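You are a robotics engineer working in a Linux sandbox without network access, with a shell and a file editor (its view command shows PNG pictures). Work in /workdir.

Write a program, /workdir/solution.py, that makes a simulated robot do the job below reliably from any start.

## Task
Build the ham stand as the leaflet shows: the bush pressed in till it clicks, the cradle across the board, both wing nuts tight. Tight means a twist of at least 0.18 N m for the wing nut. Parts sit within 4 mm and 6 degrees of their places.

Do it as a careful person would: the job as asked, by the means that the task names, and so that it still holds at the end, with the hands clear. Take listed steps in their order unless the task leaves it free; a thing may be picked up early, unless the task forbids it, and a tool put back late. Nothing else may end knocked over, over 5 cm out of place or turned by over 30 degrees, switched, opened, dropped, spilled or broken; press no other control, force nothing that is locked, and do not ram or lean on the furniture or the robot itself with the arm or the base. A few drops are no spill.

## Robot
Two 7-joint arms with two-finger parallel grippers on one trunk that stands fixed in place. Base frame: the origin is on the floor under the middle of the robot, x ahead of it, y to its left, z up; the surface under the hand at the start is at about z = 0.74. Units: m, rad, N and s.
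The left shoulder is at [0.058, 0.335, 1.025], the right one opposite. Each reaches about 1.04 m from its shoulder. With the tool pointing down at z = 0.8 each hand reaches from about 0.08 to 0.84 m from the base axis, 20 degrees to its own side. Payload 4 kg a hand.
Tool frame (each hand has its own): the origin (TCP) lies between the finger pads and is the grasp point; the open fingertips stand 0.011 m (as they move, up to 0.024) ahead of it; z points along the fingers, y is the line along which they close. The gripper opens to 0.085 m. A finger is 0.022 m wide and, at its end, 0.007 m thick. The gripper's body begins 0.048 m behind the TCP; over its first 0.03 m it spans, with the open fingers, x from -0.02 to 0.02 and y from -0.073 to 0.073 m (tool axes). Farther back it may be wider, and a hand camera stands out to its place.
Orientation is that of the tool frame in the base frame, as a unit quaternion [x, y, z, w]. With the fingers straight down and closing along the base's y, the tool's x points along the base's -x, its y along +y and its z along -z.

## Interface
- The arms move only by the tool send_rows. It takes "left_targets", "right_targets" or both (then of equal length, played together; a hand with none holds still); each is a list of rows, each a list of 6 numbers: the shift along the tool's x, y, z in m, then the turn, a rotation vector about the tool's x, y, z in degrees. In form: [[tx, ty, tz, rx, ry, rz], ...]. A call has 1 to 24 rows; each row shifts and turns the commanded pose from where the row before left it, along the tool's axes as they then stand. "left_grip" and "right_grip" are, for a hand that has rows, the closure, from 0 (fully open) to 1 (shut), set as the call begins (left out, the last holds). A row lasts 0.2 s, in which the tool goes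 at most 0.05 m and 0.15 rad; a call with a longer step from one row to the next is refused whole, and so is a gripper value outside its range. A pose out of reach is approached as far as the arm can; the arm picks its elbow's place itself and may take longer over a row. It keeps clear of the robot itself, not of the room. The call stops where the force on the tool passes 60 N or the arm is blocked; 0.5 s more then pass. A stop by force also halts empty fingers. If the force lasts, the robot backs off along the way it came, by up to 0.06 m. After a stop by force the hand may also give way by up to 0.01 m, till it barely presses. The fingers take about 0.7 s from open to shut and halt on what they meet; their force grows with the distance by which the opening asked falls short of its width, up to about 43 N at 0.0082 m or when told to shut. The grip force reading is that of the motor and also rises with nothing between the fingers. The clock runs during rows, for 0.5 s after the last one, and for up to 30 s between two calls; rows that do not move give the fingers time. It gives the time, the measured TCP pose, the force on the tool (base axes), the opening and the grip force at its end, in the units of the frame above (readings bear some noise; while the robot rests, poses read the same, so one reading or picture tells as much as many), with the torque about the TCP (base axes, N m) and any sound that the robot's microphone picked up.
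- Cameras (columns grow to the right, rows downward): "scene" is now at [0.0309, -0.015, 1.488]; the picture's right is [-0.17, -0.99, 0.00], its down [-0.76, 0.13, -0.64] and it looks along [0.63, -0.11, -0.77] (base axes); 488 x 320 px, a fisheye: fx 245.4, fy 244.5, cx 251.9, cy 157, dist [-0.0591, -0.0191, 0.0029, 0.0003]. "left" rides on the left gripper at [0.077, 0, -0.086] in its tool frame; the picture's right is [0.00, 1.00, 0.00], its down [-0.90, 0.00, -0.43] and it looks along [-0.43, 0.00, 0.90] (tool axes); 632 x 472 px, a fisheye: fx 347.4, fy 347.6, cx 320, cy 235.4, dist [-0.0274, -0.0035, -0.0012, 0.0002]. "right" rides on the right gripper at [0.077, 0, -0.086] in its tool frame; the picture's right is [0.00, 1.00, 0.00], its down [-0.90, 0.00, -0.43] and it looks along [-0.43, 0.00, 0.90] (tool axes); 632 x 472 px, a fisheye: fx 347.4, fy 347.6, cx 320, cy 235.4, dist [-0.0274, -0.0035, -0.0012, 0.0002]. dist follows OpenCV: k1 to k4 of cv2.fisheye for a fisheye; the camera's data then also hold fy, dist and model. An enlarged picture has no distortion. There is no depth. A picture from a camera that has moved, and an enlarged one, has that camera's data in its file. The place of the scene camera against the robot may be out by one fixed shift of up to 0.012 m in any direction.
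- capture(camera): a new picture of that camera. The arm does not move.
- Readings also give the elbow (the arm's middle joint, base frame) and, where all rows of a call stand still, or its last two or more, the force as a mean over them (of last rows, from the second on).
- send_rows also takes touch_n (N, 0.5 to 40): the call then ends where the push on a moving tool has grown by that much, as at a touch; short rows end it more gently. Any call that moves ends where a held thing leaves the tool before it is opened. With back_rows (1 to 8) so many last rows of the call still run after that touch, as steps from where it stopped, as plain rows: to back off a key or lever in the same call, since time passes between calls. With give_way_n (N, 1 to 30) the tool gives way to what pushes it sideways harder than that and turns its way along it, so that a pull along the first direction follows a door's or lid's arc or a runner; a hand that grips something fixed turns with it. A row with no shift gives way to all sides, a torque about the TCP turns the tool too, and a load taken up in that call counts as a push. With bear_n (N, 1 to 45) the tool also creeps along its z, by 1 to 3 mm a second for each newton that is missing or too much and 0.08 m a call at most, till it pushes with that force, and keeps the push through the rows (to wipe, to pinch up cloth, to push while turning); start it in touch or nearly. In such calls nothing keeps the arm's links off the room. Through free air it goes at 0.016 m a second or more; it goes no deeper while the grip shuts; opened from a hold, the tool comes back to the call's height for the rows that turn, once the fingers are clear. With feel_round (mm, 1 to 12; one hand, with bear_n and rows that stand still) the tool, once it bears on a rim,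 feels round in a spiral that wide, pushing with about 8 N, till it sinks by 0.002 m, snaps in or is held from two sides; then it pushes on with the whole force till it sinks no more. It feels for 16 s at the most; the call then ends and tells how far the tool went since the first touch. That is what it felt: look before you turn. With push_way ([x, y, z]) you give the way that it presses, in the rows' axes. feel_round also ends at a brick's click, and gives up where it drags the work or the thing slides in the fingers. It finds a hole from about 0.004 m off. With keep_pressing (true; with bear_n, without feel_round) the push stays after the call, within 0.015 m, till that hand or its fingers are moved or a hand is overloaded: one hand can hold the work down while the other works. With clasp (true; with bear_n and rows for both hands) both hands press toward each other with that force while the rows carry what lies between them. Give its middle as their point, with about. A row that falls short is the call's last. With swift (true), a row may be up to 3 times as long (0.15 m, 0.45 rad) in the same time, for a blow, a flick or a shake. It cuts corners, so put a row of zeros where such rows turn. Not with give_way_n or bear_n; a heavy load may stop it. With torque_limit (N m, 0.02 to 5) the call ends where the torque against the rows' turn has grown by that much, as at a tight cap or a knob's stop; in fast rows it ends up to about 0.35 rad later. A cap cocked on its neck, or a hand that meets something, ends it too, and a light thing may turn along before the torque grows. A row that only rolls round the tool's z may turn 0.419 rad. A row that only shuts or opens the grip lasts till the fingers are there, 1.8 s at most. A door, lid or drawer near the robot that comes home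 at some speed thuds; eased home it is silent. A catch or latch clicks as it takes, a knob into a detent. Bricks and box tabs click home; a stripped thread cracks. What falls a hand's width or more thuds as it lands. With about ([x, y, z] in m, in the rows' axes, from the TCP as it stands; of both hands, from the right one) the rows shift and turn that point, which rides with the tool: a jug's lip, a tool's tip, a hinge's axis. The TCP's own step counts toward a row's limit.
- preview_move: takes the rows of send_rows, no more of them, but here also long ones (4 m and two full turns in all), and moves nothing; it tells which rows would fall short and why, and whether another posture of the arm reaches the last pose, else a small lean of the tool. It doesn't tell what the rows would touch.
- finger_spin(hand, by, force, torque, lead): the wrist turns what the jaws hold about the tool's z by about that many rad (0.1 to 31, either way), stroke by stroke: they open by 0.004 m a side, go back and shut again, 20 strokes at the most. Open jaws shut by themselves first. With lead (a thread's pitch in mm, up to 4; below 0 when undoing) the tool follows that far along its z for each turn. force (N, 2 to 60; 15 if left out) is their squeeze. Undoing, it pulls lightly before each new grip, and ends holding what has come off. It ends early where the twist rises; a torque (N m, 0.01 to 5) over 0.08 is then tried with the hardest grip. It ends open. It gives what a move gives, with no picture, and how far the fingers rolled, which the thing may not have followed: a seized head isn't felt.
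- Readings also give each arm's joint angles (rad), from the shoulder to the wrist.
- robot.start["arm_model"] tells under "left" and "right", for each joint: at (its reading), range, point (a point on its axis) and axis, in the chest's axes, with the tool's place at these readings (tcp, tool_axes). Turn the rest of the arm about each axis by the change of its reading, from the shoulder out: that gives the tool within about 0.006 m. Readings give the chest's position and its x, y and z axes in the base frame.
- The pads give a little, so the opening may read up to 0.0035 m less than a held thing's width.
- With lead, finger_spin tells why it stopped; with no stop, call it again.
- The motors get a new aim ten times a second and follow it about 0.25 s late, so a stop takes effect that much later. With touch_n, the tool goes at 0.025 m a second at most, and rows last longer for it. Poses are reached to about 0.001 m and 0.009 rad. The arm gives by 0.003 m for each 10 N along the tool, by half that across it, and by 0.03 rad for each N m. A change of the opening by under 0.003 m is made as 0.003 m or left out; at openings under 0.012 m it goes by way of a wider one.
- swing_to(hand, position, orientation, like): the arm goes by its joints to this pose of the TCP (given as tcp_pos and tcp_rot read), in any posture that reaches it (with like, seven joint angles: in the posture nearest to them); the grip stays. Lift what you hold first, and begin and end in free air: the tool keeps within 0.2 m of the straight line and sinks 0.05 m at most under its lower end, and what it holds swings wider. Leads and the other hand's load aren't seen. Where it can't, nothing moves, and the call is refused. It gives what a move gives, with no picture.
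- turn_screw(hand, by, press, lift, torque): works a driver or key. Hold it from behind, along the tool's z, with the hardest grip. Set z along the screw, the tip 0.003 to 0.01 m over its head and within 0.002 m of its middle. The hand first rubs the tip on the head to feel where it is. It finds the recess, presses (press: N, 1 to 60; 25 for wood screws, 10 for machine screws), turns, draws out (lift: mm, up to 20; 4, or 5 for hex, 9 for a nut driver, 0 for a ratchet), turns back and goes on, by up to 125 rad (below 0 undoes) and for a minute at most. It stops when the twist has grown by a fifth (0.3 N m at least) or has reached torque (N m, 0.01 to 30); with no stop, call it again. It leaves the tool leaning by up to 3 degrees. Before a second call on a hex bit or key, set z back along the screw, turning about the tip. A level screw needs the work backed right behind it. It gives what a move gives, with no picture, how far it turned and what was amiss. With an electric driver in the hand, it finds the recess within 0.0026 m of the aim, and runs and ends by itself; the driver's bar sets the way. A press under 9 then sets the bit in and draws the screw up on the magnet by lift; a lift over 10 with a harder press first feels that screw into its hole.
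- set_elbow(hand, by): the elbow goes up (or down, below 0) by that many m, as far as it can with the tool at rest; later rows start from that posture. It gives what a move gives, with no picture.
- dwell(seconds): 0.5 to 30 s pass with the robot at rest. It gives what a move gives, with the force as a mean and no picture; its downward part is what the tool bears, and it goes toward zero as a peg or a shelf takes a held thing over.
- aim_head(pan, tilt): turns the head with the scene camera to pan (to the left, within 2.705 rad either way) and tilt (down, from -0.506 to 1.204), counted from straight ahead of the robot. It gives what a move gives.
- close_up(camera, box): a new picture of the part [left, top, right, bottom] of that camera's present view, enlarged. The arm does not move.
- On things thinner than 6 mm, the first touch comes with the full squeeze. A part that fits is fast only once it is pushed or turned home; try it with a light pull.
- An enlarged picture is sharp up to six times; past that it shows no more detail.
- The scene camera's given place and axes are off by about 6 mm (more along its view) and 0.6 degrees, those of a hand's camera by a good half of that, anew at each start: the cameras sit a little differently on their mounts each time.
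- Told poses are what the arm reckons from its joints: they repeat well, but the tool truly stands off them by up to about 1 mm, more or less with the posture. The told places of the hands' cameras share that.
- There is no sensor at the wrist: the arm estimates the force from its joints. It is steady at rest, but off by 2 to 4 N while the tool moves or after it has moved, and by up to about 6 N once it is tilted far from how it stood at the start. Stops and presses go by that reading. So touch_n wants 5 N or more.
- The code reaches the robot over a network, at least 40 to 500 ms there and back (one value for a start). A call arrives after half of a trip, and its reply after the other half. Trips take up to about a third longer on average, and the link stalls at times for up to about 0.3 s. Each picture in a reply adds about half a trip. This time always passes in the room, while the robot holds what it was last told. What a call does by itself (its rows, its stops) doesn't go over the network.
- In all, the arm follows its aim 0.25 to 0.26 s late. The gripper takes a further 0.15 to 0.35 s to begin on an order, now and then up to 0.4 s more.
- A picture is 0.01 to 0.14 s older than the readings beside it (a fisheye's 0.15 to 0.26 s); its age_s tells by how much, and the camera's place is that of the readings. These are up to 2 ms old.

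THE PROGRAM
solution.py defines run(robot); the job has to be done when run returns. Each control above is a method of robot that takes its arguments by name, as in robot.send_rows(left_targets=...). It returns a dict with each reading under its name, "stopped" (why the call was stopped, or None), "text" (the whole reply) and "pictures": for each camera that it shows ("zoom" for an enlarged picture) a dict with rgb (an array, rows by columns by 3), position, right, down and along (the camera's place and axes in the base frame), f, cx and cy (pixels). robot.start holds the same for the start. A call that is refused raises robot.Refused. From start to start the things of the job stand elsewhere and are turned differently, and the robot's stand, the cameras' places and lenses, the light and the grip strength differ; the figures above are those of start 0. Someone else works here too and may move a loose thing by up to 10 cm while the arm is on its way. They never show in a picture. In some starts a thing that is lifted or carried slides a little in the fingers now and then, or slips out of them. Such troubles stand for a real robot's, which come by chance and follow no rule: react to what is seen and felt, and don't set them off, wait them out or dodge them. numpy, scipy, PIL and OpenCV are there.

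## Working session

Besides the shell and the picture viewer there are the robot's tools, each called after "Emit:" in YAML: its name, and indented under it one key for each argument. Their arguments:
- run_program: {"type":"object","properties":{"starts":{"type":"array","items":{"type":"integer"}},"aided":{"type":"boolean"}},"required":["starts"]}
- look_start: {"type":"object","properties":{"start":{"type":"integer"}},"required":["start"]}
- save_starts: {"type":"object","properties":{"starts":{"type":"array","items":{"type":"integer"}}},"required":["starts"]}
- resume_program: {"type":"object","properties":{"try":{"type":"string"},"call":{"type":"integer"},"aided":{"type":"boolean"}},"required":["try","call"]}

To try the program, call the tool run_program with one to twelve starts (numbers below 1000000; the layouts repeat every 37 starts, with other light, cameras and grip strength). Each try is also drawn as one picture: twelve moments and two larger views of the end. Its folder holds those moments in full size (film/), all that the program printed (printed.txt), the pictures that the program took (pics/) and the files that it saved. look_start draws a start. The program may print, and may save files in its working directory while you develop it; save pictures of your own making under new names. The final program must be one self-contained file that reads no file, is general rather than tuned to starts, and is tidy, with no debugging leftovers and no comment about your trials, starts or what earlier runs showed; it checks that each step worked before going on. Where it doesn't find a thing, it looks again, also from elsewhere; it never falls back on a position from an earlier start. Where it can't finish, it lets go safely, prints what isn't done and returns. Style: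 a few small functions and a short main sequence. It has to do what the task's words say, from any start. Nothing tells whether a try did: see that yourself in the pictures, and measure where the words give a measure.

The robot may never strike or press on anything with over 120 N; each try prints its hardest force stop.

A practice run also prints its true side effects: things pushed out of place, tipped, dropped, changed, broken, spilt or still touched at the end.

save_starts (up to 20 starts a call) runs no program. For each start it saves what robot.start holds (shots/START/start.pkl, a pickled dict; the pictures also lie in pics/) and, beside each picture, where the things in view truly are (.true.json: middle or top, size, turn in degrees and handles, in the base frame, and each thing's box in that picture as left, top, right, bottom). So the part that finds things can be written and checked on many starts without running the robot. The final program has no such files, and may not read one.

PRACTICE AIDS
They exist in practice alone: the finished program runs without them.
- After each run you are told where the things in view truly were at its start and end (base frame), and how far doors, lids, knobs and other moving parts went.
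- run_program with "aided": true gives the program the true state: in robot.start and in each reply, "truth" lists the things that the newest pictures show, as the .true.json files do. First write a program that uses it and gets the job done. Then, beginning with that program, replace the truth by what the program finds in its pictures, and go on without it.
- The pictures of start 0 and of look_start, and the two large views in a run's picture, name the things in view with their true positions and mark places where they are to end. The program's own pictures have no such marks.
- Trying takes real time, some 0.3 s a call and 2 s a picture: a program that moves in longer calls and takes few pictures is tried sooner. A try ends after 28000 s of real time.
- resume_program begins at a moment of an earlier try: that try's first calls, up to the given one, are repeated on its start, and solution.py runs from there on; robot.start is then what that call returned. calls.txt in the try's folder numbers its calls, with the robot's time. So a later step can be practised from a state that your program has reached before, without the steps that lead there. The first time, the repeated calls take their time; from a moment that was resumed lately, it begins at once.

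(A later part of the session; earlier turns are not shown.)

```bash
cd /workdir && cat src/e_hand.py src/f_plan.py src/g_bench.py
```

```text
# ---------------------------------------------------------------- the things on the table

TABLE = 0.74


class Thing:
    """A thing of some kind at a pose; a part also has a seat on the board and the parts that bear it there."""

    def __init__(self, kind, seat=None, bearers=(), pose=None):
        self.kind, self.seat, self.bearers, self.pose = kind, seat, bearers, pose
        self.seated, self.fast, self.shunned = False, kind not in (BUSH, NUT), []

    @property
    def done(self):
        return self.seated and self.fast

    @property
    def points(self):
        return carry(self.pose, self.kind.solid.points)

    @property
    def middle(self):
        return carry(self.pose, self.kind.solid.middle)

    @property
    def shapes(self):
        return [] if self.pose is None else [(self.kind.solid, self.pose)]


class Relief:
    """The height of whatever stands on the table, to the millimetre."""

    CORNER, SHAPE = np.array([0.1, -0.9]), (1200, 1800)

    def __init__(self, things):
        shapes = [shape for thing in things for shape in thing.shapes]
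        self.blockers = [(solid, T) for solid, T in shapes if solid is not TRAY.solid]
        points = np.vstack([np.zeros((0, 3))] + [carry(T, solid.skin) for solid, T in shapes])
        points = points[np.argsort(points[:, 2])]
        self.maps = {0: np.full(self.SHAPE, TABLE, np.float32)}
        self.maps[0][self.cells(points)] = np.maximum(points[:, 2], TABLE)

    def cells(self, points):
        return tuple(np.clip((points[..., i] - self.CORNER[i]) / MM, 0, self.SHAPE[i] - 1).astype(np.int32) for i in (0, 1))

    def height(self, points, margin=1):
        """The greatest height within a margin (mm) of each point."""
        if margin not in self.maps:
            self.maps[margin] = cv2.dilate(self.maps[0], np.ones((2 * margin + 1,) * 2, np.uint8))
        return self.maps[margin][self.cells(points)]

    def room(self, poses, points, margin):
        """For each pose, how far the points that it carries stay above everything within the margin."""
        points = carry(poses.astype(np.float32), points.astype(np.float32))
        return (points[..., 2] - self.height(points, margin)).min(-1)


class Trouble(Exception):
    """A step did not go as it should, and some things may not be where they are thought to be."""

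    def __init__(self, what, *doubts):
        super().__init__(what)
        self.doubts = doubts


# ---------------------------------------------------------------- hands

CAMERA = shift(0.077, 0, -0.086) @ turn("y", -25.56) @ turn("z", 90)
DOWN = turn("y", 180)
EMPTY = 0.6 * MM
PLAIN_EXITS = list(product((0, 0.05), (0, 0.03, 0.07, 0.12, 0.18, 0.25), [0]))
ALL_EXITS = list(product((0, 0.02, 0.04, 0.09), (0, 0.05, 0.11, 0.19), (0, -0.08, 0.08)))
Station = namedtuple("Station", "pose angles toll")


def backed(T, distance):
    return T @ shift(z=-distance)


class Hand:
    """One arm with its gripper and camera. It keeps its measured pose and what it holds."""

    def __init__(self, robot, name):
        self.robot, self.name, start = robot, name, robot.start
        chest = shift(*start["chest position"])
        chest[:3, :3] = np.array(start["chest axes"]).T
        self.arm, self.lens, self.mount = Arm(start["arm_model"][name], chest), start["pictures"][name], CAMERA
        self.side = np.sign(self.arm.shoulder[1])
        self.home = shift(*self.arm.shoulder + [0.36, 0.1 * self.side, 0.06]) @ turn("z", 180) @ DOWN
        self.load, self.in_hand, self.origin, self.heard, self.refusals = None, None, None, "", []
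        self.stand, self.drift = self.home, np.eye(4)
        self.note(start)

    @property
    def fingers(self):
        return fingers(round(self.width / MM))

    @property
    def shapes(self):
        return [(self.fingers, self.pose), (BODY, self.pose)]

    def note(self, reply):
        """Takes in the readings."""
        rot, place, self.angles, self.width, self.force = (np.array(reply[f"{self.name}_{key}"]) for key in (
            "tcp_rot", "tcp_pos", "joint angles", "width", "wrist_force"))
        self.pose, self.reply = twist(np.r_[place, Rotation.from_quat(rot).as_rotvec()]), reply
        self.heard += "".join(line for line in reply["text"].splitlines() if line.startswith("heard"))
        if self.load:
            self.load.pose = self.pose @ self.in_hand
            if self.width < EMPTY or "left the tool" in str(reply.get("stopped")):
                raise Trouble(f"the {self.load.kind.name} slipped", self.load)

    def hold(self, pose):
        """Notes where the load is."""
        self.in_hand, self.load.pose = inv(self.pose) @ pose, pose

    def reached(self, T):
        return not self.reply["stopped"] and norm(spot(T) - spot(self.pose)) < 15 * MM

    def send(self, rows, **options):
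        options[self.name + "_targets"] = np.c_[np.array(rows)[:, :3], np.degrees(np.array(rows)[:, 3:])].tolist()
        self.note(self.robot.send_rows(**options))

    def glide(self, *poses, pace=30 * MM, **options):
        """Goes straight from pose to pose, by so much a row; gives whether it got there."""
        path = [self.pose]
        for A, B in zip((self.pose, *poses), poses):
            count = int(max(norm(spot(B) - spot(A)) / pace, swivel(A, B) / 7)) + 1
            path += [between(A, B, (step + 1) / count) for step in range(count)]
        for first in range(0, len(path) - 1, 24):
            leg = path[first:first + 25]
            self.send([untwist(inv(a) @ b) for a, b in zip(leg, leg[1:])], **options)
            if not self.reached(leg[-1]):
                return False
        return True

    def go(self, *poses, **options):
        if not self.glide(*poses, **options):
            raise Trouble(f"the {self.name} arm was held up")

    def roll(self, degrees, pace, **options):
        count = int(abs(degrees) / pace) + 1
        self.send([np.radians([0, 0, 0, 0, 0, degrees / count])] * count, **options)

    def open(self, opening):
        """Sets the opening, in millimetres."""
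        if abs(self.width / MM - opening) > 1.5 or not opening:
            self.send([np.zeros(6)], **{self.name + "_grip": float(max(0, 1 - opening / 85.3))})

    def settle(self):
        self.note(self.robot.dwell(seconds=0.5))

    def hull(self):
        """Points on the hand and its load, in the tool frame."""
        load = carry(self.in_hand, self.load.kind.solid.points[::4]) if self.load else np.zeros((0, 3))
        return np.vstack([self.fingers.points[::2], BODY_SKIN, load])

    def can_glide(self, A, B, relief, near, least=-np.inf):
        """Whether the straight way is in reach and no tighter than its ends, of which the last has some room."""
        path = np.array([between(A, B, part) for part in np.linspace(0, 1, 12)])
        room = relief.room(path, self.hull(), 3)
        angles, cost = self.arm.posture(path[:0:-1], near)
        free = room[-1] > least and room.min() >= min(room[[0, -1]].min(), 5 * MM) - 1e-4
        return free and np.isfinite(cost) and np.abs(angles - near).max() < 1.5

    def arc(self, first, last, count):
        """The tool's poses while the joints turn evenly from one station to another."""
        part = np.linspace(0, 1, count)[:, None]
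        path = self.arm.tool_pose(first.angles + part * (last.angles - first.angles))
        ends = [np.r_[spot(T) - spot(P), untwist(T @ inv(P))[3:]] for T, P in ((first.pose, path[0]), (last.pose, path[-1]))]
        return np.array([nudged(T, mend) for T, mend in zip(path, (1 - part) * ends[0] + part * ends[1])])

    def can_swing(self, first, last, relief):
        path = self.arc(first, last, 30)
        stray = norm(spot(path) - np.linspace(spot(first.pose), spot(last.pose), 30), axis=1).max()
        sinks = path[[0, -1], 2, 3].min() - path[:, 2, 3].min()
        return stray < 0.19 and sinks < 0.045 and relief.room(path, self.hull(), 20).min() > 20 * MM

    def withdrawn(self, T, height):
        """The pose raised, and drawn towards the shoulder as far as the arm's length asks."""
        way = spot(backed(raised(T, height), self.arm.lengths[2])) - self.arm.shoulder
        excess = norm(way[:2]) - np.sqrt(max(0.71 ** 2 - way[2] ** 2, 0))
        return shift(*-way[:2] / norm(way[:2]) * np.clip(excess, 0, height), height) @ T

    @cached_property
    def stations(self):
        """Easy postures high over the table, to swing by."""
        places = self.arm.shoulder + np.array([[0.3, 0.08, -0.05], [0.32, -0.1, -0.05]]) * [1, self.side, 1]
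        trunks = self.arm.postures(np.array([at(place, DOWN) for place in places]))[0][:, 2, :4]
        wrists = [(0, 1.3), (0, 0.6), *product((-1.5, 1.5), (-1, -0.45, 0.45, 1))]
        angles = np.array([np.r_[trunk, wrist, roll] for trunk, wrist, roll in product(trunks, wrists, (-2, 0, 2))])
        return [Station(T, q, 0) for T, q in zip(self.arm.tool_pose(angles), angles)]

    def exits(self, T, angles, relief, moves, toll=0):
        """Stations with room to swing that are a straight way off a pose: back, up and to the side."""
        poses = [shift(y=aside) @ self.withdrawn(backed(T, back), up) for back, up, aside in moves]
        return [Station(P, self.arm.posture([P], angles)[0] if i else angles, toll + 0.8 * bool(i) + 7 * norm(spot(P) - spot(T)))
                for i, (P, room) in enumerate(zip(poses, relief.room(np.array(poses), self.hull(), 20)))
                if room > 21 * MM and (not i or self.can_glide(T, P, relief, angles))]

    def route(self, starts, goals, relief):
        """The quickest chain of swings from a start to a goal, as its stations; empty where there is none."""
        def time(a, b):
            return 2 + 3 * np.abs(a.angles - b.angles).max() + b.toll

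        stations = goals + self.stations + starts
        ahead = [0] * len(goals) + [min(time(a, goal) for goal in goals) for a in stations[len(goals):]]
        heap, done = [(a.toll, a.toll, [i]) for i, a in enumerate(starts, len(stations) - len(starts))], set()
        for _ in range(1500):
            if not heap:
                break
            _, spent, way = heapq.heappop(heap)
            leg = [stations[i] for i in way[-2:]]
            if way[-1] in done or len(leg) > 1 and (self.refused(*leg) or not self.can_swing(*leg, relief)):
                continue
            if way[-1] < len(goals):
                return [stations[i] for i in way]
            done.add(way[-1])
            for i, b in enumerate(goals + self.stations):
                heapq.heappush(heap, (spent + time(leg[-1], b) + ahead[i], spent + time(leg[-1], b), way + [i]))
        return []

    def refused(self, a, b):
        return any(np.abs(np.r_[a.angles, b.angles] - swing).max() < 0.3 for swing in self.refusals)

    def travel(self, T, relief, then=()):
        """Goes through free air to a pose, in a posture that also suits those that follow; gives whether it could."""
        self.stand, self.drift = T, np.eye(4)
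        for _ in range(12):
            postures = self.arm.choices([T, *then], self.angles)
            if postures and np.abs(postures[0][0] - self.angles).max() < 0.7 and self.can_glide(self.pose, T, relief, self.angles):
                self.go(T)
                return True
            for moves in (PLAIN_EXITS, ALL_EXITS):
                goals = [goal for angles, cost in postures for goal in self.exits(T, angles, relief, moves, 3 * cost)]
                way = goals and self.route(self.exits(self.pose, self.angles, relief, moves), goals, relief)
                if way:
                    break
            else:
                trace("noway", len(goals), len(postures))
                return False
            self.approach(way[0].pose)
            if all(self.swing(station) for station in way[1:]):
                self.approach(T)
                return True
        return False

    def approach(self, T):
        if norm(spot(T) - spot(self.pose)) > 3 * MM:
            self.go(T)

    def reach(self, T, relief, then=()):
        if not self.travel(T, relief, then):
            raise Trouble(f"the {self.name} arm finds no free way")

    def park(self, relief):
        """Goes aside with the fingers down, turned as the wrist likes it."""
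        poses = np.array([self.home @ turn("z", yaw) for yaw in range(0, 360, 30)])
        angles, cost = self.arm.postures(poses)
        self.reach(poses[(cost + np.abs(angles - self.angles).max(2)).min(1).argmin()], relief)

    def swing(self, station):
        """Goes to a station by the joints or, where the robot declines that, along the same arc; gives whether it got there."""
        trace("swing", self.name, self.angles, station.angles)
        start = Station(self.pose, self.angles, 0)
        try:
            self.note(self.robot.swing_to(hand=self.name, position=spot(station.pose).tolist(), like=station.angles.tolist(),
                                          orientation=Rotation.from_matrix(station.pose[:3, :3]).as_quat().tolist()))
        except self.robot.Refused:
            self.glide(*self.arc(start, station, int(np.abs(station.angles - start.angles).max() / 0.1) + 2)[1:])
            trace("arc", self.angles, six(inv(station.pose) @ self.pose), self.reply["stopped"])
        if self.reply["stopped"]:
            raise Trouble(f"the {self.name} arm was held up")
        if self.reached(station.pose) and swivel(self.pose, station.pose) < 5:
            return True
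        self.refusals.append(np.r_[start.angles, station.angles])
        return False

    def view(self, points, blockers=(), widest=330):
        """An enlarged picture round some points, in which the fingers and other shapes may be in the way."""
        self.settle()
        picture = close_up(self.robot, self.name, self.lens, carry(inv(self.pose @ self.mount), points), widest)
        self.pose = at(spot(self.pose), camera_pose(picture) @ inv(CAMERA))
        return View(picture, self.drift @ self.pose @ self.mount, [(self.fingers, self.pose), (PALM, self.pose), *blockers])

    def calibrate(self):
        """Finds how the camera sits on the hand from where it sees the finger pads."""
        views, pads = [], []
        for opening in (21, 76):
            self.open(opening)
            self.settle()
            pads.append(pad_sides(self.width / MM))
            corners = carry(inv(CAMERA), pads[-1].points)
            views.append(View(close_up(self.robot, self.name, self.lens, corners, 330, 30), np.eye(4)))
        T, match, _ = fit(views, pads, inv(CAMERA), freedom(3, 0.3))
        if match > 0.6:
            self.mount = inv(T)
        return match


def camera_pose(picture):
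    T = shift(*picture["position"])
    T[:3, :3] = Rotation.from_matrix(np.array([picture[axis] for axis in ("right", "down", "along")]).T).as_matrix()
    return T


def close_up(robot, camera, lens, points, widest, border=12):
    """The camera's enlarged picture round points that are given in its own frame."""
    aside = norm(points[:, :2], axis=1, keepdims=True) + 1e-9
    off_axis = np.arctan2(aside, points[:, 2:])
    pixels = lens["f"] * points[:, :2] / aside * off_axis * (1 + lens["dist"][0] * off_axis ** 2) + [lens["cx"], lens["cy"]]
    size = np.array(lens["rgb"].shape[1::-1])
    low, high = np.clip(pixels.min(0), 0, size), np.clip(pixels.max(0), 0, size)
    side = np.clip((high - low).max() + 2 * border, size[0] / 6, min(widest, size[1]))
    corner = np.clip((low + high - side) / 2, 0, size - side)
    return robot.close_up(camera=camera, box=np.r_[corner, corner + side].astype(int).tolist())["pictures"]["zoom"]


# ---------------------------------------------------------------- choosing grips

STANDOFF, LIFT = 50 * MM, 35 * MM


def clearance(relief, tools, width):
    """What it costs in nearness to other things to open, come in and close at these tool poses (inf: a collision)."""
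    points = np.vstack([fingers(opening).points for opening in (width, opening_for(width))])
    points = points[(points[:, 2] > 0) | (np.arange(len(points)) % 3 == 0)]
    cost = np.full(len(tools), np.inf)
    free = np.flatnonzero(relief.room(tools, points[::9], 1) > -MM)
    for hull, margin, least in ((BODY_SKIN, 9, 7 * MM), (points, 1, -MM)):
        for distance in (0, STANDOFF):
            free = free[relief.room(backed(tools[free], distance), hull, margin) > least]
    cost[free] = np.clip(1 - relief.room(tools[free], points, 3) / (3.5 * MM), 0, 1.2) * 1.5
    return cost


def tool_costs(hand, tools, widths, relief, rise=LIFT, lean=50):
    """How awkward it is for a hand to take or leave something at each of some tool poses (inf: impossible)."""
    tilt = np.degrees(np.arccos(np.clip(-tools[..., 2, 2], -1, 1)))
    cost = (tilt / lean) ** 2
    wrist = spot(backed(tools, hand.arm.lengths[2]))
    cost[(tilt > 95) | (norm(wrist - hand.arm.shoulder, axis=-1) > 0.75) | (wrist[..., 0] < 0.24)] = np.inf
    for width in np.unique(widths):
        some = np.isfinite(cost) & (widths == width)
        cost[some] += clearance(relief, tools[some], width)
    some = np.isfinite(cost)
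    stages = (tools[some], raised(tools[some], rise), backed(tools[some], STANDOFF))
    cost[some] += np.max([hand.arm.postures(stage)[1] for stage in stages], 0).min(1)
    return cost


def grip_costs(hands, kind, poses, *more):
    """For each hand and grip, how awkward it is with the part at the best of some poses, and that pose."""
    grips, widths, dislike = kind.grips
    costs = np.array([tool_costs(hand, poses[:, None] @ grips, widths, *more) for hand in hands])
    return costs.min(1) + dislike, poses[costs.argmin(1)]


Move = namedtuple("Move", "hand thing grip source goal seats")


def plan(bench, thing, seats=True):
    """The next move of a part on the cheapest way to its seat, directly or by stops on the table; or else to any stop."""
    kind, hands, relief = thing.kind, bench.hands, bench.relief(thing, *bench.hands)
    taking, sources = grip_costs(hands, kind, thing.pose @ kind.twins, relief)
    for hand, tool in thing.shunned:
        tools = sources[hands.index(hand)] @ kind.grips[0]
        taking[hands.index(hand)] += 4 * np.exp(-norm(tools[:, :3, 1:3] - tool[:3, 1:3], axis=(1, 2)) / 0.4)
    ends = [grip_costs(hands, kind, bench.board.pose @ thing.seat @ kind.seatings, relief, kind.rise, kind.lean)]
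    if not seats or (taking + ends[0][0]).min() > 9:
        ends += [grip_costs(hands, kind, stop @ kind.twins, relief) for stop in stops_for(kind, bench.board, relief)]
    putting = np.array([costs for costs, _ in ends])
    left = np.r_[0, np.full(len(ends) - 1, np.inf)]
    for _ in range(3):
        onward = (putting + left[:, None, None]).min(0)
        left[1:] = (putting[1:] + onward).min((1, 2)) + 5
    total = taking + putting + (left if seats else np.r_[np.inf, np.zeros(len(ends) - 1)])[:, None, None]
    end, h, grip = np.unravel_index(total.argmin(), total.shape)
    trace("plan", kind.name, hands[h].name, kind.grips[1][grip], grip, end == 0, total.min(), angle((sources[h, grip] @ kind.grips[0][grip])[:3, 2], -UP), angle((ends[end][1][h, grip] @ kind.grips[0][grip])[:3, 2], -UP))
    return Move(hands[h], thing, grip, sources[h, grip], ends[end][1][h, grip], end == 0) if np.isfinite(total.min()) else None


def next_move(bench, thing):
    """The next move of a part or, where no hand gets at it, one that takes a loose neighbour out of the way."""
    points = thinned(carry(thing.pose, thing.kind.solid.points), 60)[:, None, :2]
    gaps = {part: norm(points - carry(part.pose, part.kind.solid.points)[:, :2], axis=2).min()
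            for part in bench.parts if part.pose is not None and not part.seated and part is not thing}
    for part in [thing] + sorted((part for part in gaps if gaps[part] < 50 * MM), key=gaps.get):
        move = plan(bench, part, seats=part is thing)
        if move:
            return move
    raise Trouble(f"no hand can bring the {thing.kind.name} to its place")


def stops_for(kind, board, relief):
    """Free places in front of the board to put a part down in, in every way that it can lie."""
    sides = np.clip([0.03, -0.04, 0.1], board.pose[1, 3] - 0.13, board.pose[1, 3] + 0.13)
    stops = [shift(board.pose[0, 3] - 0.15, y, TABLE) @ lay for y in sides for lay in np.vstack(kind.lays(30))]
    room = relief.room(np.array(stops), kind.solid.points[::4], 15)
    return [stop for stop, free in zip(stops, room > -0.5 * MM) if free]


# ---------------------------------------------------------------- the bench

def parts_in_order():
    """The parts in the leaflet's order, each with its seat on the board and the places on other parts that bear it."""
    def place(x, y, z, yaw=0):
        return shift(x * MM, y * MM, z * MM) @ turn("z", yaw)

    bush = Thing(BUSH, place(0, -125, -14))
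    uprights = [Thing(UPRIGHT, place(42, 135, -16, 180)), Thing(UPRIGHT, place(-42, 135, -16))]
    grooves = [(upright, np.array([5, 0, 156]) * MM) for upright in uprights]
    studs = [(upright, np.array([-3, 0, 232]) * MM) for upright in uprights]
    return [Thing(DISH, place(0, 10, -6.5)), bush, Thing(CRADLE, place(0, -125, -8), [(bush, 23 * MM * UP)]), *uprights,
            Thing(BRACE, place(0, 135, 80), grooves), Thing(SADDLE, place(0, 135, 140), studs),
            *(Thing(SLEEVE, place(x, 135, 166), [stud]) for x, stud in zip((45, -45), studs)),
            Thing(BAR, place(0, 135, 196), studs),
            *(Thing(NUT, place(x, 135, 209.8), [stud]) for x, stud in zip((45, -45), studs))]


class Bench:
    """The robot's hands and all that it knows to be on the table."""

    def __init__(self, robot):
        self.robot, self.hands = robot, [Hand(robot, "left"), Hand(robot, "right")]
        self.board, self.trays, self.parts = Thing(BOARD), [Thing(TRAY), Thing(TRAY)], parts_in_order()
        self.leaflet, self.holder = Thing(LEAFLET), Thing(HOLDER)
        self.things = [self.board, *self.trays, self.leaflet, self.holder, *self.parts]
        self.doubts, self.mishaps = [], 0

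    @property
    def undone(self):
        return [part for part in self.parts if not part.done]

    def relief(self, *left_out):
        """The relief of all things and hands but some; a hand's load is left out with it."""
        left_out += tuple(hand.load for hand in self.hands if hand in left_out)
        return Relief([thing for thing in self.things + self.hands if thing not in left_out])

    def other(self, hand):
        return self.hands[hand is self.hands[0]]

    def shift_board(self, pose):
        for part in self.parts:
            if part.seated:
                part.pose = pose @ inv(self.board.pose) @ part.pose
        self.board.pose = pose

    def make_way(self, hand):
        """Takes the other hand aside."""
        other = self.other(hand)
        if norm(spot(other.pose) - spot(other.home)) > 0.02:
            other.park(self.relief(other))
```

```bash
cd /workdir && cat src/h_skills.py
```

```text
# ---------------------------------------------------------------- looking closely

FROM_ABOVE = [(0, 0.3, 0), (12, 0.3, 0.4), (24, 0.3, 1.4), (36, 0.3, 3.2)]
FROM_ASIDE = [(55, 0.24, 0), (67, 0.24, 0.2), (45, 0.29, 0.8), (58, 0.3, 0.8), (70, 0.3, 1), (35, 0.34, 2)]


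def vantage(bench, hands, points, stands):
    """Brings the handiest camera to a free view of some points; gives its hand, or None where none gets there.

    A stand is a tilt from straight above, a distance and how little it is liked.
    """
    relief, poses, dislikes, choices = bench.relief(*hands), [], [], []
    for (tilt, distance, dislike), bearing in product(stands, range(0, 360, 20)):
        eye = shift(*points.mean(0)) @ turn("z", bearing) @ turn("x", tilt) @ DOWN @ shift(z=-distance)
        blind = np.mean([hidden(thinned(points, 40), carry(eye, [side, 0, 0]), relief.blockers) for side in (-0.06, 0.06)])
        poses += [eye @ turn("z", roll) @ turn("y", 13) @ shift(*-spot(CAMERA)) for roll in range(0, 360, 30)]
        dislikes += [dislike + 12 * blind] * 12
    poses = np.array(poses)
    hull = np.vstack([fingers(85).points[::4], BODY_SKIN])
    room = [relief.room(raised(poses @ shift(y=side), 10 * MM), hull, 20) for side in (-0.06, 0, 0.06)]
    dislikes = np.where(room[1] > 35 * MM, dislikes + 2 * np.sum(np.less(room, 20 * MM), 0), np.inf) + 4 * np.abs(poses[:, 2, 1])
    for hand in hands:
        angles, cost = hand.arm.postures(poses)
        cost = (cost + 0.4 * np.abs(angles - hand.angles).max(2)).min(1) + dislikes
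        if len(hands) == 1:
            cost[((poses @ CAMERA)[:, 1, 3] - points[:, 1].mean()) * hand.side < 0.1] = np.inf
        choices += [(cost[i], hand, poses[i]) for i in np.argsort(cost)[:4] if np.isfinite(cost[i])]
    for cost, hand, T in sorted(choices, key=lambda choice: choice[0]):
        trace("vantage", hand.name, cost, spot(T @ CAMERA) - points.mean(0), T[:3, 0])
        if len(hands) > 1:
            bench.make_way(hand)
        hand.open(85)
        if hand.travel(T, bench.relief(hand)):
            return hand
    return None


def look(hand, points, relief, views=()):
    """Makes up a pair of pictures of some points, from either side of the hand's stand."""
    views, step = list(views), max(35 * MM, 0.25 * norm(spot(hand.stand @ hand.mount) - points.mean(0)))
    first = 1 if carry(inv(hand.stand), spot(hand.pose))[1] > -step / 2 else -1
    for side, up in ((1, 10), (-1, 10), (1, 35), (-1, 35), (-0.7, 0), (0.7, 0), (0, 0), (0, 40)):
        T = hand.withdrawn(hand.stand @ shift(y=first * side * step), up * MM)
        apart = all(norm(spot(T @ hand.mount) - spot(view.pose)) > 0.68 * step for view in views)
        if len(views) < 2 and apart and hand.can_glide(hand.pose, T, relief, hand.angles, 6 * MM):
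            hand.approach(T)
            views.append(hand.view(points, relief.blockers))
    return views or [hand.view(points, relief.blockers)]


def measure(views, kind, guess, relief, play):
    """Fits a part that lies about there to some views: level on the ground, else level, else in any way."""
    pivot, level = guess[:3, :3] @ kind.solid.middle, kind.levelled(guess)[0]
    ray = carry(guess, kind.solid.middle) - np.mean([spot(view.pose) for view in views], 0)
    lowered = shift(*-hover(kind, level, relief) * ray / min(ray[2], -0.5 * norm(ray))) @ level
    ways = [(lowered, (play, play, 0.3), (0.05, 0.05, play), 0), (level, (play, play, 4), (0.05, 0.05, play), 0.04),
            (guess, play, 2 * play, 0.22)]
    best, lead = None, -1
    for start, mm, degrees, doubt in ways:
        if lead < 0.97 - doubt:
            found = fit(views, kind.solid, start, freedom(mm, degrees, pivot=pivot))
            if found[1] - doubt > lead:
                best, lead = found, found[1] - doubt
    trace("measure", views, kind.solid, *best[:2], guess)
    return best


def identify(views, kind, guess, relief):
    """Measures a part, in another way round than guessed where the views clearly speak for that."""
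    first, *others = (measure(views, kind, pose, relief, 4) for pose in kind.lookalikes(guess))
    return max([first] + [other for other in others if outweighs(other, first)], key=lambda found: found.evidence)


def outweighs(one, other):
    return one.evidence > other.evidence + 0.1 * abs(other.evidence) + 3


def hover(kind, T, relief):
    """How far the foot of a part is over the ground."""
    points = carry(T, kind.solid.skin)
    foot = points[points[:, 2] < points[:, 2].min() + 2 * MM]
    return foot[:, 2].min() - np.percentile(relief.height(foot), 30)


def examine(bench, hand, thing):
    """Measures from close by where a part is; gives the pictures."""
    views = look(hand, thing.points, bench.relief(hand))
    T, match, _ = identify(views, thing.kind, thing.pose, bench.relief(thing, *bench.hands))
    if match < SEEN:
        raise Trouble(f"the {thing.kind.name} is not where it was", thing)
    thing.pose = T
    return views


SEEN = 0.55


def find_load(hand, views, blur):
    """Finds a hand's load in some views, where it was gripped or where it has slid to."""
    kind, guess = hand.load.kind, hand.pose @ hand.in_hand
    gripped, slid = (fit(views, kind.solid, guess, freedom(np.hypot((mm, 0.3, mm), blur), (0.4, degrees, 0.4), hand.pose,
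                                                           spot(hand.pose) - spot(guess)), tries)
                     for mm, degrees, tries in ((1, 1.2, 3), (4, 8, 6)))
    best = slid if outweighs(slid, gripped) else gripped
    trace("load", views, kind.solid, *best[:2], guess, gripped[1:], slid[1:])
    if best.match < SEEN:
        raise Trouble(f"the {kind.name} is not in the fingers as it was")
    return best.pose


def check_load(hand):
    """Measures with its own camera how the part sits in a hand."""
    points = hand.load.points
    hand.hold(find_load(hand, [hand.view(points[points[:, 2] < hand.pose[2, 3] + 20 * MM], widest=420)], 0.3))


# ---------------------------------------------------------------- taking and putting

def pick(bench, move):
    """Comes over a part, looks where it lies, grips and lifts it; gives whether the grip still suited."""
    hand, thing = move.hand, move.thing
    G, width = (column[move.grip] for column in thing.kind.grips[:2])
    thing.pose, T = move.source, move.source @ G
    thing.shunned.append((hand, T))
    bench.make_way(hand)
    hand.open(opening_for(width))
    hand.reach(backed(T, STANDOFF), bench.relief(hand), [T, raised(T, LIFT)])
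    examine(bench, hand, thing)
    tools = np.array([raised(thing.pose @ G, lift * MM) for lift in (0, 0.5, 1, 1.5)])
    tools = tools[np.isfinite(clearance(bench.relief(hand, thing), tools, width))]
    if not len(tools) or swivel(thing.pose, move.source) > 20:
        return False
    hand.reach(backed(tools[0], 25 * MM), bench.relief(hand), tools[:1])
    if not hand.glide(tools[0], pace=5 * MM, touch_n=9):
        raise Trouble(f"something is in the way to the {thing.kind.name}", thing)
    hand.open(0)
    trace("gripped", hand.width / MM, width, six(inv(thing.pose @ G) @ hand.pose), hand.force)
    if not max((width - 5) * MM, EMPTY) < hand.width < (width + 2) * MM:
        release(hand)
        raise Trouble(f"the fingers missed the {thing.kind.name}", thing)
    off = untwist(inv(hand.pose) @ thing.pose @ G) * [1, 0, 1, 0, 1, 0]
    hand.load, hand.in_hand, hand.origin = thing, twist(off) @ inv(G), thing.pose
    hand.go(raised(hand.pose, LIFT), pace=12 * MM)
    return True


def release(hand):
    hand.load = None
    hand.open(opening_for(round(hand.width / MM) + 1))
    hand.go(backed(hand.pose, STANDOFF), pace=15 * MM)


def lower(hand, level, force, pace=2 * MM):
    """Lowers the load straight down to a level or till it is borne; gives how far over that level it stays."""
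    hand.glide(raised(hand.pose, level - hand.load.pose[2, 3]), pace=pace, touch_n=force)
    return hand.load.pose[2, 3] - level


def set_down(bench, hand, pose):
    T = pose @ inv(hand.in_hand)
    hand.reach(raised(T, LIFT), bench.relief(hand), [T, backed(T, STANDOFF)])
    check_load(hand)
    hand.go(raised(pose @ inv(hand.in_hand), 4 * MM), pace=12 * MM)
    lower(hand, pose[2, 3] - 1.5 * MM, 6)
    release(hand)


def put_aside(bench, hand):
    """Puts a load on the table or back where it lay, feeling for the touch, however it may sit in the fingers."""
    kind, relief = hand.load.kind, bench.relief(*bench.hands)
    poses = np.array([stop @ twin for stop in stops_for(kind, bench.board, relief) for twin in kind.twins] + [hand.origin])
    tools = poses @ inv(hand.in_hand)
    for i in [*np.argsort(tool_costs(hand, tools, round(hand.width / MM), relief))[:3], -1]:
        bench.make_way(hand)
        if hand.travel(raised(tools[i], LIFT), bench.relief(hand), [tools[i]]):
            lower(hand, poses[i, 2, 3] - 10 * MM, 6, 4 * MM)
            return release(hand)
    raise Trouble(f"there is nowhere to put the {kind.name}")


# ---------------------------------------------------------------- fitting

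def lower_part(kind):
    return kind.solid.points[kind.solid.points[:, 2] < 70 * MM]


def find_seat(bench, thing, views):
    """Measures the board, or the parts that are to bear this one, and gives the seat's pose."""
    board = bench.board
    if not thing.bearers:
        tie = freedom((5, 5, 1.5), (0.05, 0.05, 1.5), pivot=board.pose[:3, :3] @ spot(thing.seat))
        T, match, _ = fit(views, BOARD.solid, board.pose, tie)
        trace("board", views, board.kind.solid, T, match, board.pose)
        if match < SEEN:
            raise Trouble("the board is not where it was", board)
        bench.shift_board(at([*spot(T)[:2], board.pose[2, 3]], levelled(T, STANDING)))
        return T @ thing.seat
    for bearer, mark in thing.bearers:
        tie = freedom((3, 3, 1.5), 0.7, pivot=bearer.pose[:3, :3] @ mark)
        T, match, _ = fit(views, bearer.kind.solid, bearer.pose, tie)
        trace("bearer", views, bearer.kind.solid, T, match, bearer.pose)
        if match < SEEN:
            raise Trouble(f"the {bearer.kind.name} is not where it was", bearer)
        bearer.pose = T
    seen = np.array([carry(bearer.pose, mark) for bearer, mark in thing.bearers])
    drawn = np.array([carry(board.pose @ bearer.seat, mark) for bearer, mark in thing.bearers])
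    trace("span", norm(seen[-1] - seen[0]) / MM, (seen - drawn) / MM)
    yaw = heading(seen[-1] - seen[0]) - heading(drawn[-1] - drawn[0])
    return shift(*seen.mean(0)) @ turn("z", yaw) @ shift(*-drawn.mean(0)) @ board.pose @ thing.seat


def sight(bench, hand):
    """Has the free hand measure the load and its seat in the same pictures; gives the seat's pose."""
    thing, eye = hand.load, bench.other(hand)
    seat, foot = bench.board.pose @ thing.seat, lower_part(thing.kind)
    points = np.vstack([carry(thing.pose, foot), carry(raised(seat, thing.kind.depth / 2), foot)])
    if not vantage(bench, [eye], points, FROM_ASIDE):
        raise Trouble(f"no camera gets to see the place of the {thing.kind.name}")
    views = look(eye, np.vstack([points, square(spot(seat), 35 * MM)]), bench.relief(eye))
    T = find_load(hand, views, 1.8)
    eye.drift = shift(*spot(hand.pose) - spot(T @ inv(hand.in_hand)))
    hand.hold(eye.drift @ T)
    for view in views:
        view.pose = eye.drift @ view.pose
    return find_seat(bench, thing, views)


def square(centre, half):
    return centre + np.array(list(product((-half, half), (-half, half), (0,))))


def poise(hand, pose):
    """Brings the load to a pose, and again from a little above while its foot is off to the side."""
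    T = pose @ inv(hand.in_hand)
    hand.glide(raised(T, max(hand.pose[2, 3] - T[2, 3], 0) + 2 * MM), T, pace=5 * MM, touch_n=12)
    for _ in range(3):
        miss = spot(pose) - spot(hand.load.pose)
        trace("poise", six(inv(pose) @ hand.load.pose))
        if norm(miss[:2]) < 0.4 * MM or hand.reply["stopped"]:
            return
        T = shift(*0.6 * miss) @ hand.pose
        hand.go(raised(T, 3 * MM), T, pace=2 * MM)


def peck(hand, seat, tries):
    """Lowers the load into the mouth of its seat, each time where that most likely is after the misses so far."""
    spots = spot(seat) + np.array(list(product(np.arange(-2.4, 2.5, 0.15), np.arange(-2.4, 2.5, 0.15), [0]))) * MM
    likely = 1 / (1 + (norm(spots - spot(seat), axis=1) / (0.8 * MM)) ** 2)
    mouth = seat[2, 3] + hand.load.kind.depth
    for _ in range(tries):
        poise(hand, at(np.r_[spots[likely.argmax(), :2], mouth + 2.5 * MM], seat))
        left = lower(hand, mouth - 7 * MM, 6)
        trace("peck", (spots[likely.argmax()] - spot(seat)) / MM, six(inv(seat) @ hand.load.pose), hand.force, hand.reply["stopped"])
        if left < 3.5 * MM:
            return True
        likely *= 1 - 0.7 * np.exp(-(norm((spots - spot(hand.load.pose))[:, :2], axis=1) / (0.6 * MM)) ** 3)
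        hand.go(raised(hand.pose, 5 * MM))
    return False


def insert(bench, hand, twin):
    """Brings the load down into its seat and gives the seat's pose."""
    kind = hand.load.kind
    for tries in (4, 10, 16):
        check_load(hand)
        seat = sight(bench, hand) @ twin
        if peck(hand, seat, tries):
            if kind.depth > 15 * MM:
                lower(hand, seat[2, 3] + 4 * MM, 14, 5 * MM)
                trace("slide", six(inv(seat) @ hand.load.pose), hand.force, hand.reply["stopped"])
            lower(hand, seat[2, 3] - 3 * MM, 9)
            trace("down", six(inv(seat) @ hand.load.pose), hand.force, hand.reply["stopped"])
            return seat
        hand.go(raised(seat @ inv(hand.in_hand), kind.rise))
    raise Trouble(f"the {kind.name} does not go in")


def seat_part(bench, hand, pose):
    """Carries the load to its seat, lets it go there and has the other hand look whether it sits."""
    thing, eye, T = hand.load, bench.other(hand), pose @ inv(hand.in_hand)
    hand.reach(raised(T, thing.kind.rise), bench.relief(hand), [T, backed(T, STANDOFF)])
    hand.heard = ""
    seat = insert(bench, hand, inv(bench.board.pose @ thing.seat) @ pose)
    release(hand)
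    views = look(eye, carry(seat, thing.kind.solid.points), bench.relief(eye))
    T, match, _ = fit(views, thing.kind.solid, thing.pose, freedom((1.5, 1.5, 4), 1.5))
    trace("seated", views, thing.kind.solid, T, match, seat)
    if match < SEEN or not sits(thing.kind, T, seat):
        raise Trouble(f"the {thing.kind.name} is not in its seat", thing)
    thing.pose, thing.seated, thing.fast = T, True, thing.fast or thing.kind is BUSH and "snap" in hand.heard


def sits(kind, T, seat):
    """Whether a part is in a seat; the bush may still stand proud of it."""
    off = carry(T, kind.solid.middle) - carry(seat, kind.solid.middle)
    return norm(off[:2]) < 4 * MM and -(7 if kind is NUT else 4) * MM < off[2] < (8 if kind is BUSH else 4) * MM and min(
        kind.skew(T, seat @ seating) for seating in kind.seatings) < (16 if kind is NUT else 5)


# ---------------------------------------------------------------- making fast

def press_home(bench, bush):
    """Presses on the bush with the shut fingertips, harder each time, till it snaps in."""
    top = carry(bush.pose, [0, 0, BUSH.solid.high[2]])
    hand, T = upright_over(bench, top, 0)
    bench.make_way(hand)
    hand.open(0)
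    hand.reach(raised(T, 10 * MM), bench.relief(hand), [T])
    hand.heard = ""
    hand.glide(raised(T, -5 * MM), pace=2 * MM, touch_n=6)
    for force in (15, 25, 35, 45):
        if "snap" not in hand.heard:
            hand.send(np.zeros((10, 6)), bear_n=force, push_way=(-UP @ T[:3, :3]).tolist())
            trace("press", force, (spot(hand.pose) - spot(T)) / MM, hand.force, hand.reply["stopped"])
    hand.glide(raised(hand.pose, STANDOFF))
    if "snap" not in hand.heard:
        raise Trouble("the bush does not click", bush)
    bush.pose, bush.fast = at([*spot(bush.pose)[:2], (bench.board.pose @ bush.seat)[2, 3]], bush.pose), True


def upright_over(bench, point, opening):
    """The hand and tool pose that bring the fingertips to a point most nearly from above, the wrist's roll midway."""
    choices = []
    for hand, tilt in product(bench.hands, range(0, 26, 3)):
        T = shift(*point) @ turn(np.cross(point - hand.arm.shoulder, UP), tilt) @ DOWN @ shift(z=-fingertip(opening * MM))
        poses = np.array([T @ turn("z", roll) for roll in range(0, 360, 10)])
        angles, cost = hand.arm.postures(poses)
        cost = (np.maximum(cost, hand.arm.postures(backed(poses, LIFT))[1]) + 3 * np.abs(angles[..., 6])).min(1)
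        choices.append((cost.min() + (tilt / 10) ** 2, hand, poses[cost.argmin()]))
    return min(choices, key=lambda choice: choice[0])[1:]


FORK, FORK_DEPTH, FORK_PLAY, STROKE, TWIST = 21, 8 * MM, 33, 122, 0.3


def rolled(A, B):
    """How far B is turned against A round A's z."""
    return heading((inv(A) @ B)[:3, 0])


def follow_nut(nut, views, mm, degrees):
    T, match, _ = fit(views, NUT.solid, nut.pose, freedom(mm, (0.3, 0.3, degrees)))
    trace("nut", views, NUT.solid, T, match, nut.pose)
    if match < SEEN:
        raise Trouble("the wing nut is not to be seen on its stud", nut)
    nut.pose = T


def stroke(hand, nut, midway):
    """Sets the jaws over a nut's wings like a fork and turns it on; gives whether its twist stopped them."""
    T = at(carry(nut.pose, FORK_DEPTH * UP) - fingertip(FORK * MM) * midway[:3, 2], midway)
    start = (rolled(T, nut.pose) + STROKE) % 180 - STROKE
    hand.roll(start - rolled(T, hand.pose), 20)
    hand.go(backed(T, 18 * MM) @ turn("z", start), T @ turn("z", start), pace=9 * MM, touch_n=9)
    hand.roll(STROKE - start, 10.5, torque_limit=TWIST)
    stopped, end = hand.reply["stopped"], rolled(T, hand.pose)
    trace("stroke", start, end, stopped, hand.reply[hand.name + "_moment"] @ hand.pose[:3, 2], hand.width / MM, hand.force)
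    for _ in range(2 if stopped else 0):
        hand.roll(end - 25 - rolled(T, hand.pose), 10)
    hand.stand = backed(at(spot(T), hand.pose), LIFT)
    hand.go(hand.stand)
    nut.pose = at(spot(nut.pose), turn("z", -max(end - start - FORK_PLAY - 10 * bool(stopped), 0)) @ nut.pose)
    return "torque" in str(stopped)


def screw_down(bench, nut):
    """Turns a nut till its twist stops two strokes running, and looks whether it is down on the bar."""
    hand, midway = upright_over(bench, carry(nut.pose, FORK_DEPTH * UP), FORK)
    bench.make_way(hand)
    hand.open(FORK)
    hand.reach(backed(midway, LIFT), bench.relief(hand), [midway @ turn("z", roll) for roll in np.linspace(-STROKE, STROKE, 11)])
    points, stops = square(carry(nut.pose, FORK_DEPTH * UP), 22 * MM), 0
    follow_nut(nut, look(hand, points, bench.relief(hand)), (4, 4, 2), 25)
    hand.go(hand.stand)
    for _ in range(18):
        stops = stops + 1 if stroke(hand, nut, midway) else 0
        if stops == 2:
            break
        follow_nut(nut, [hand.view(points, bench.relief(hand).blockers)], (1.5, 1.5, 1), 12)
    views, bar = look(hand, points, bench.relief(hand)), next(part for part in bench.parts if part.kind is BAR)
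    follow_nut(nut, views, 1.5, 12)
    T, match, _ = fit(views, BAR.solid, bar.pose, freedom(2, 0.5))
    gap = nut.pose[2, 3] - carry(T, BAR.solid.middle)[2] - 4 * MM
    trace("bar", views, BAR.solid, T, match, bar.pose, gap / MM)
    if stops < 2 or gap > 2 * MM:
        raise Trouble("the wing nut is not tight")
    nut.fast = True
```

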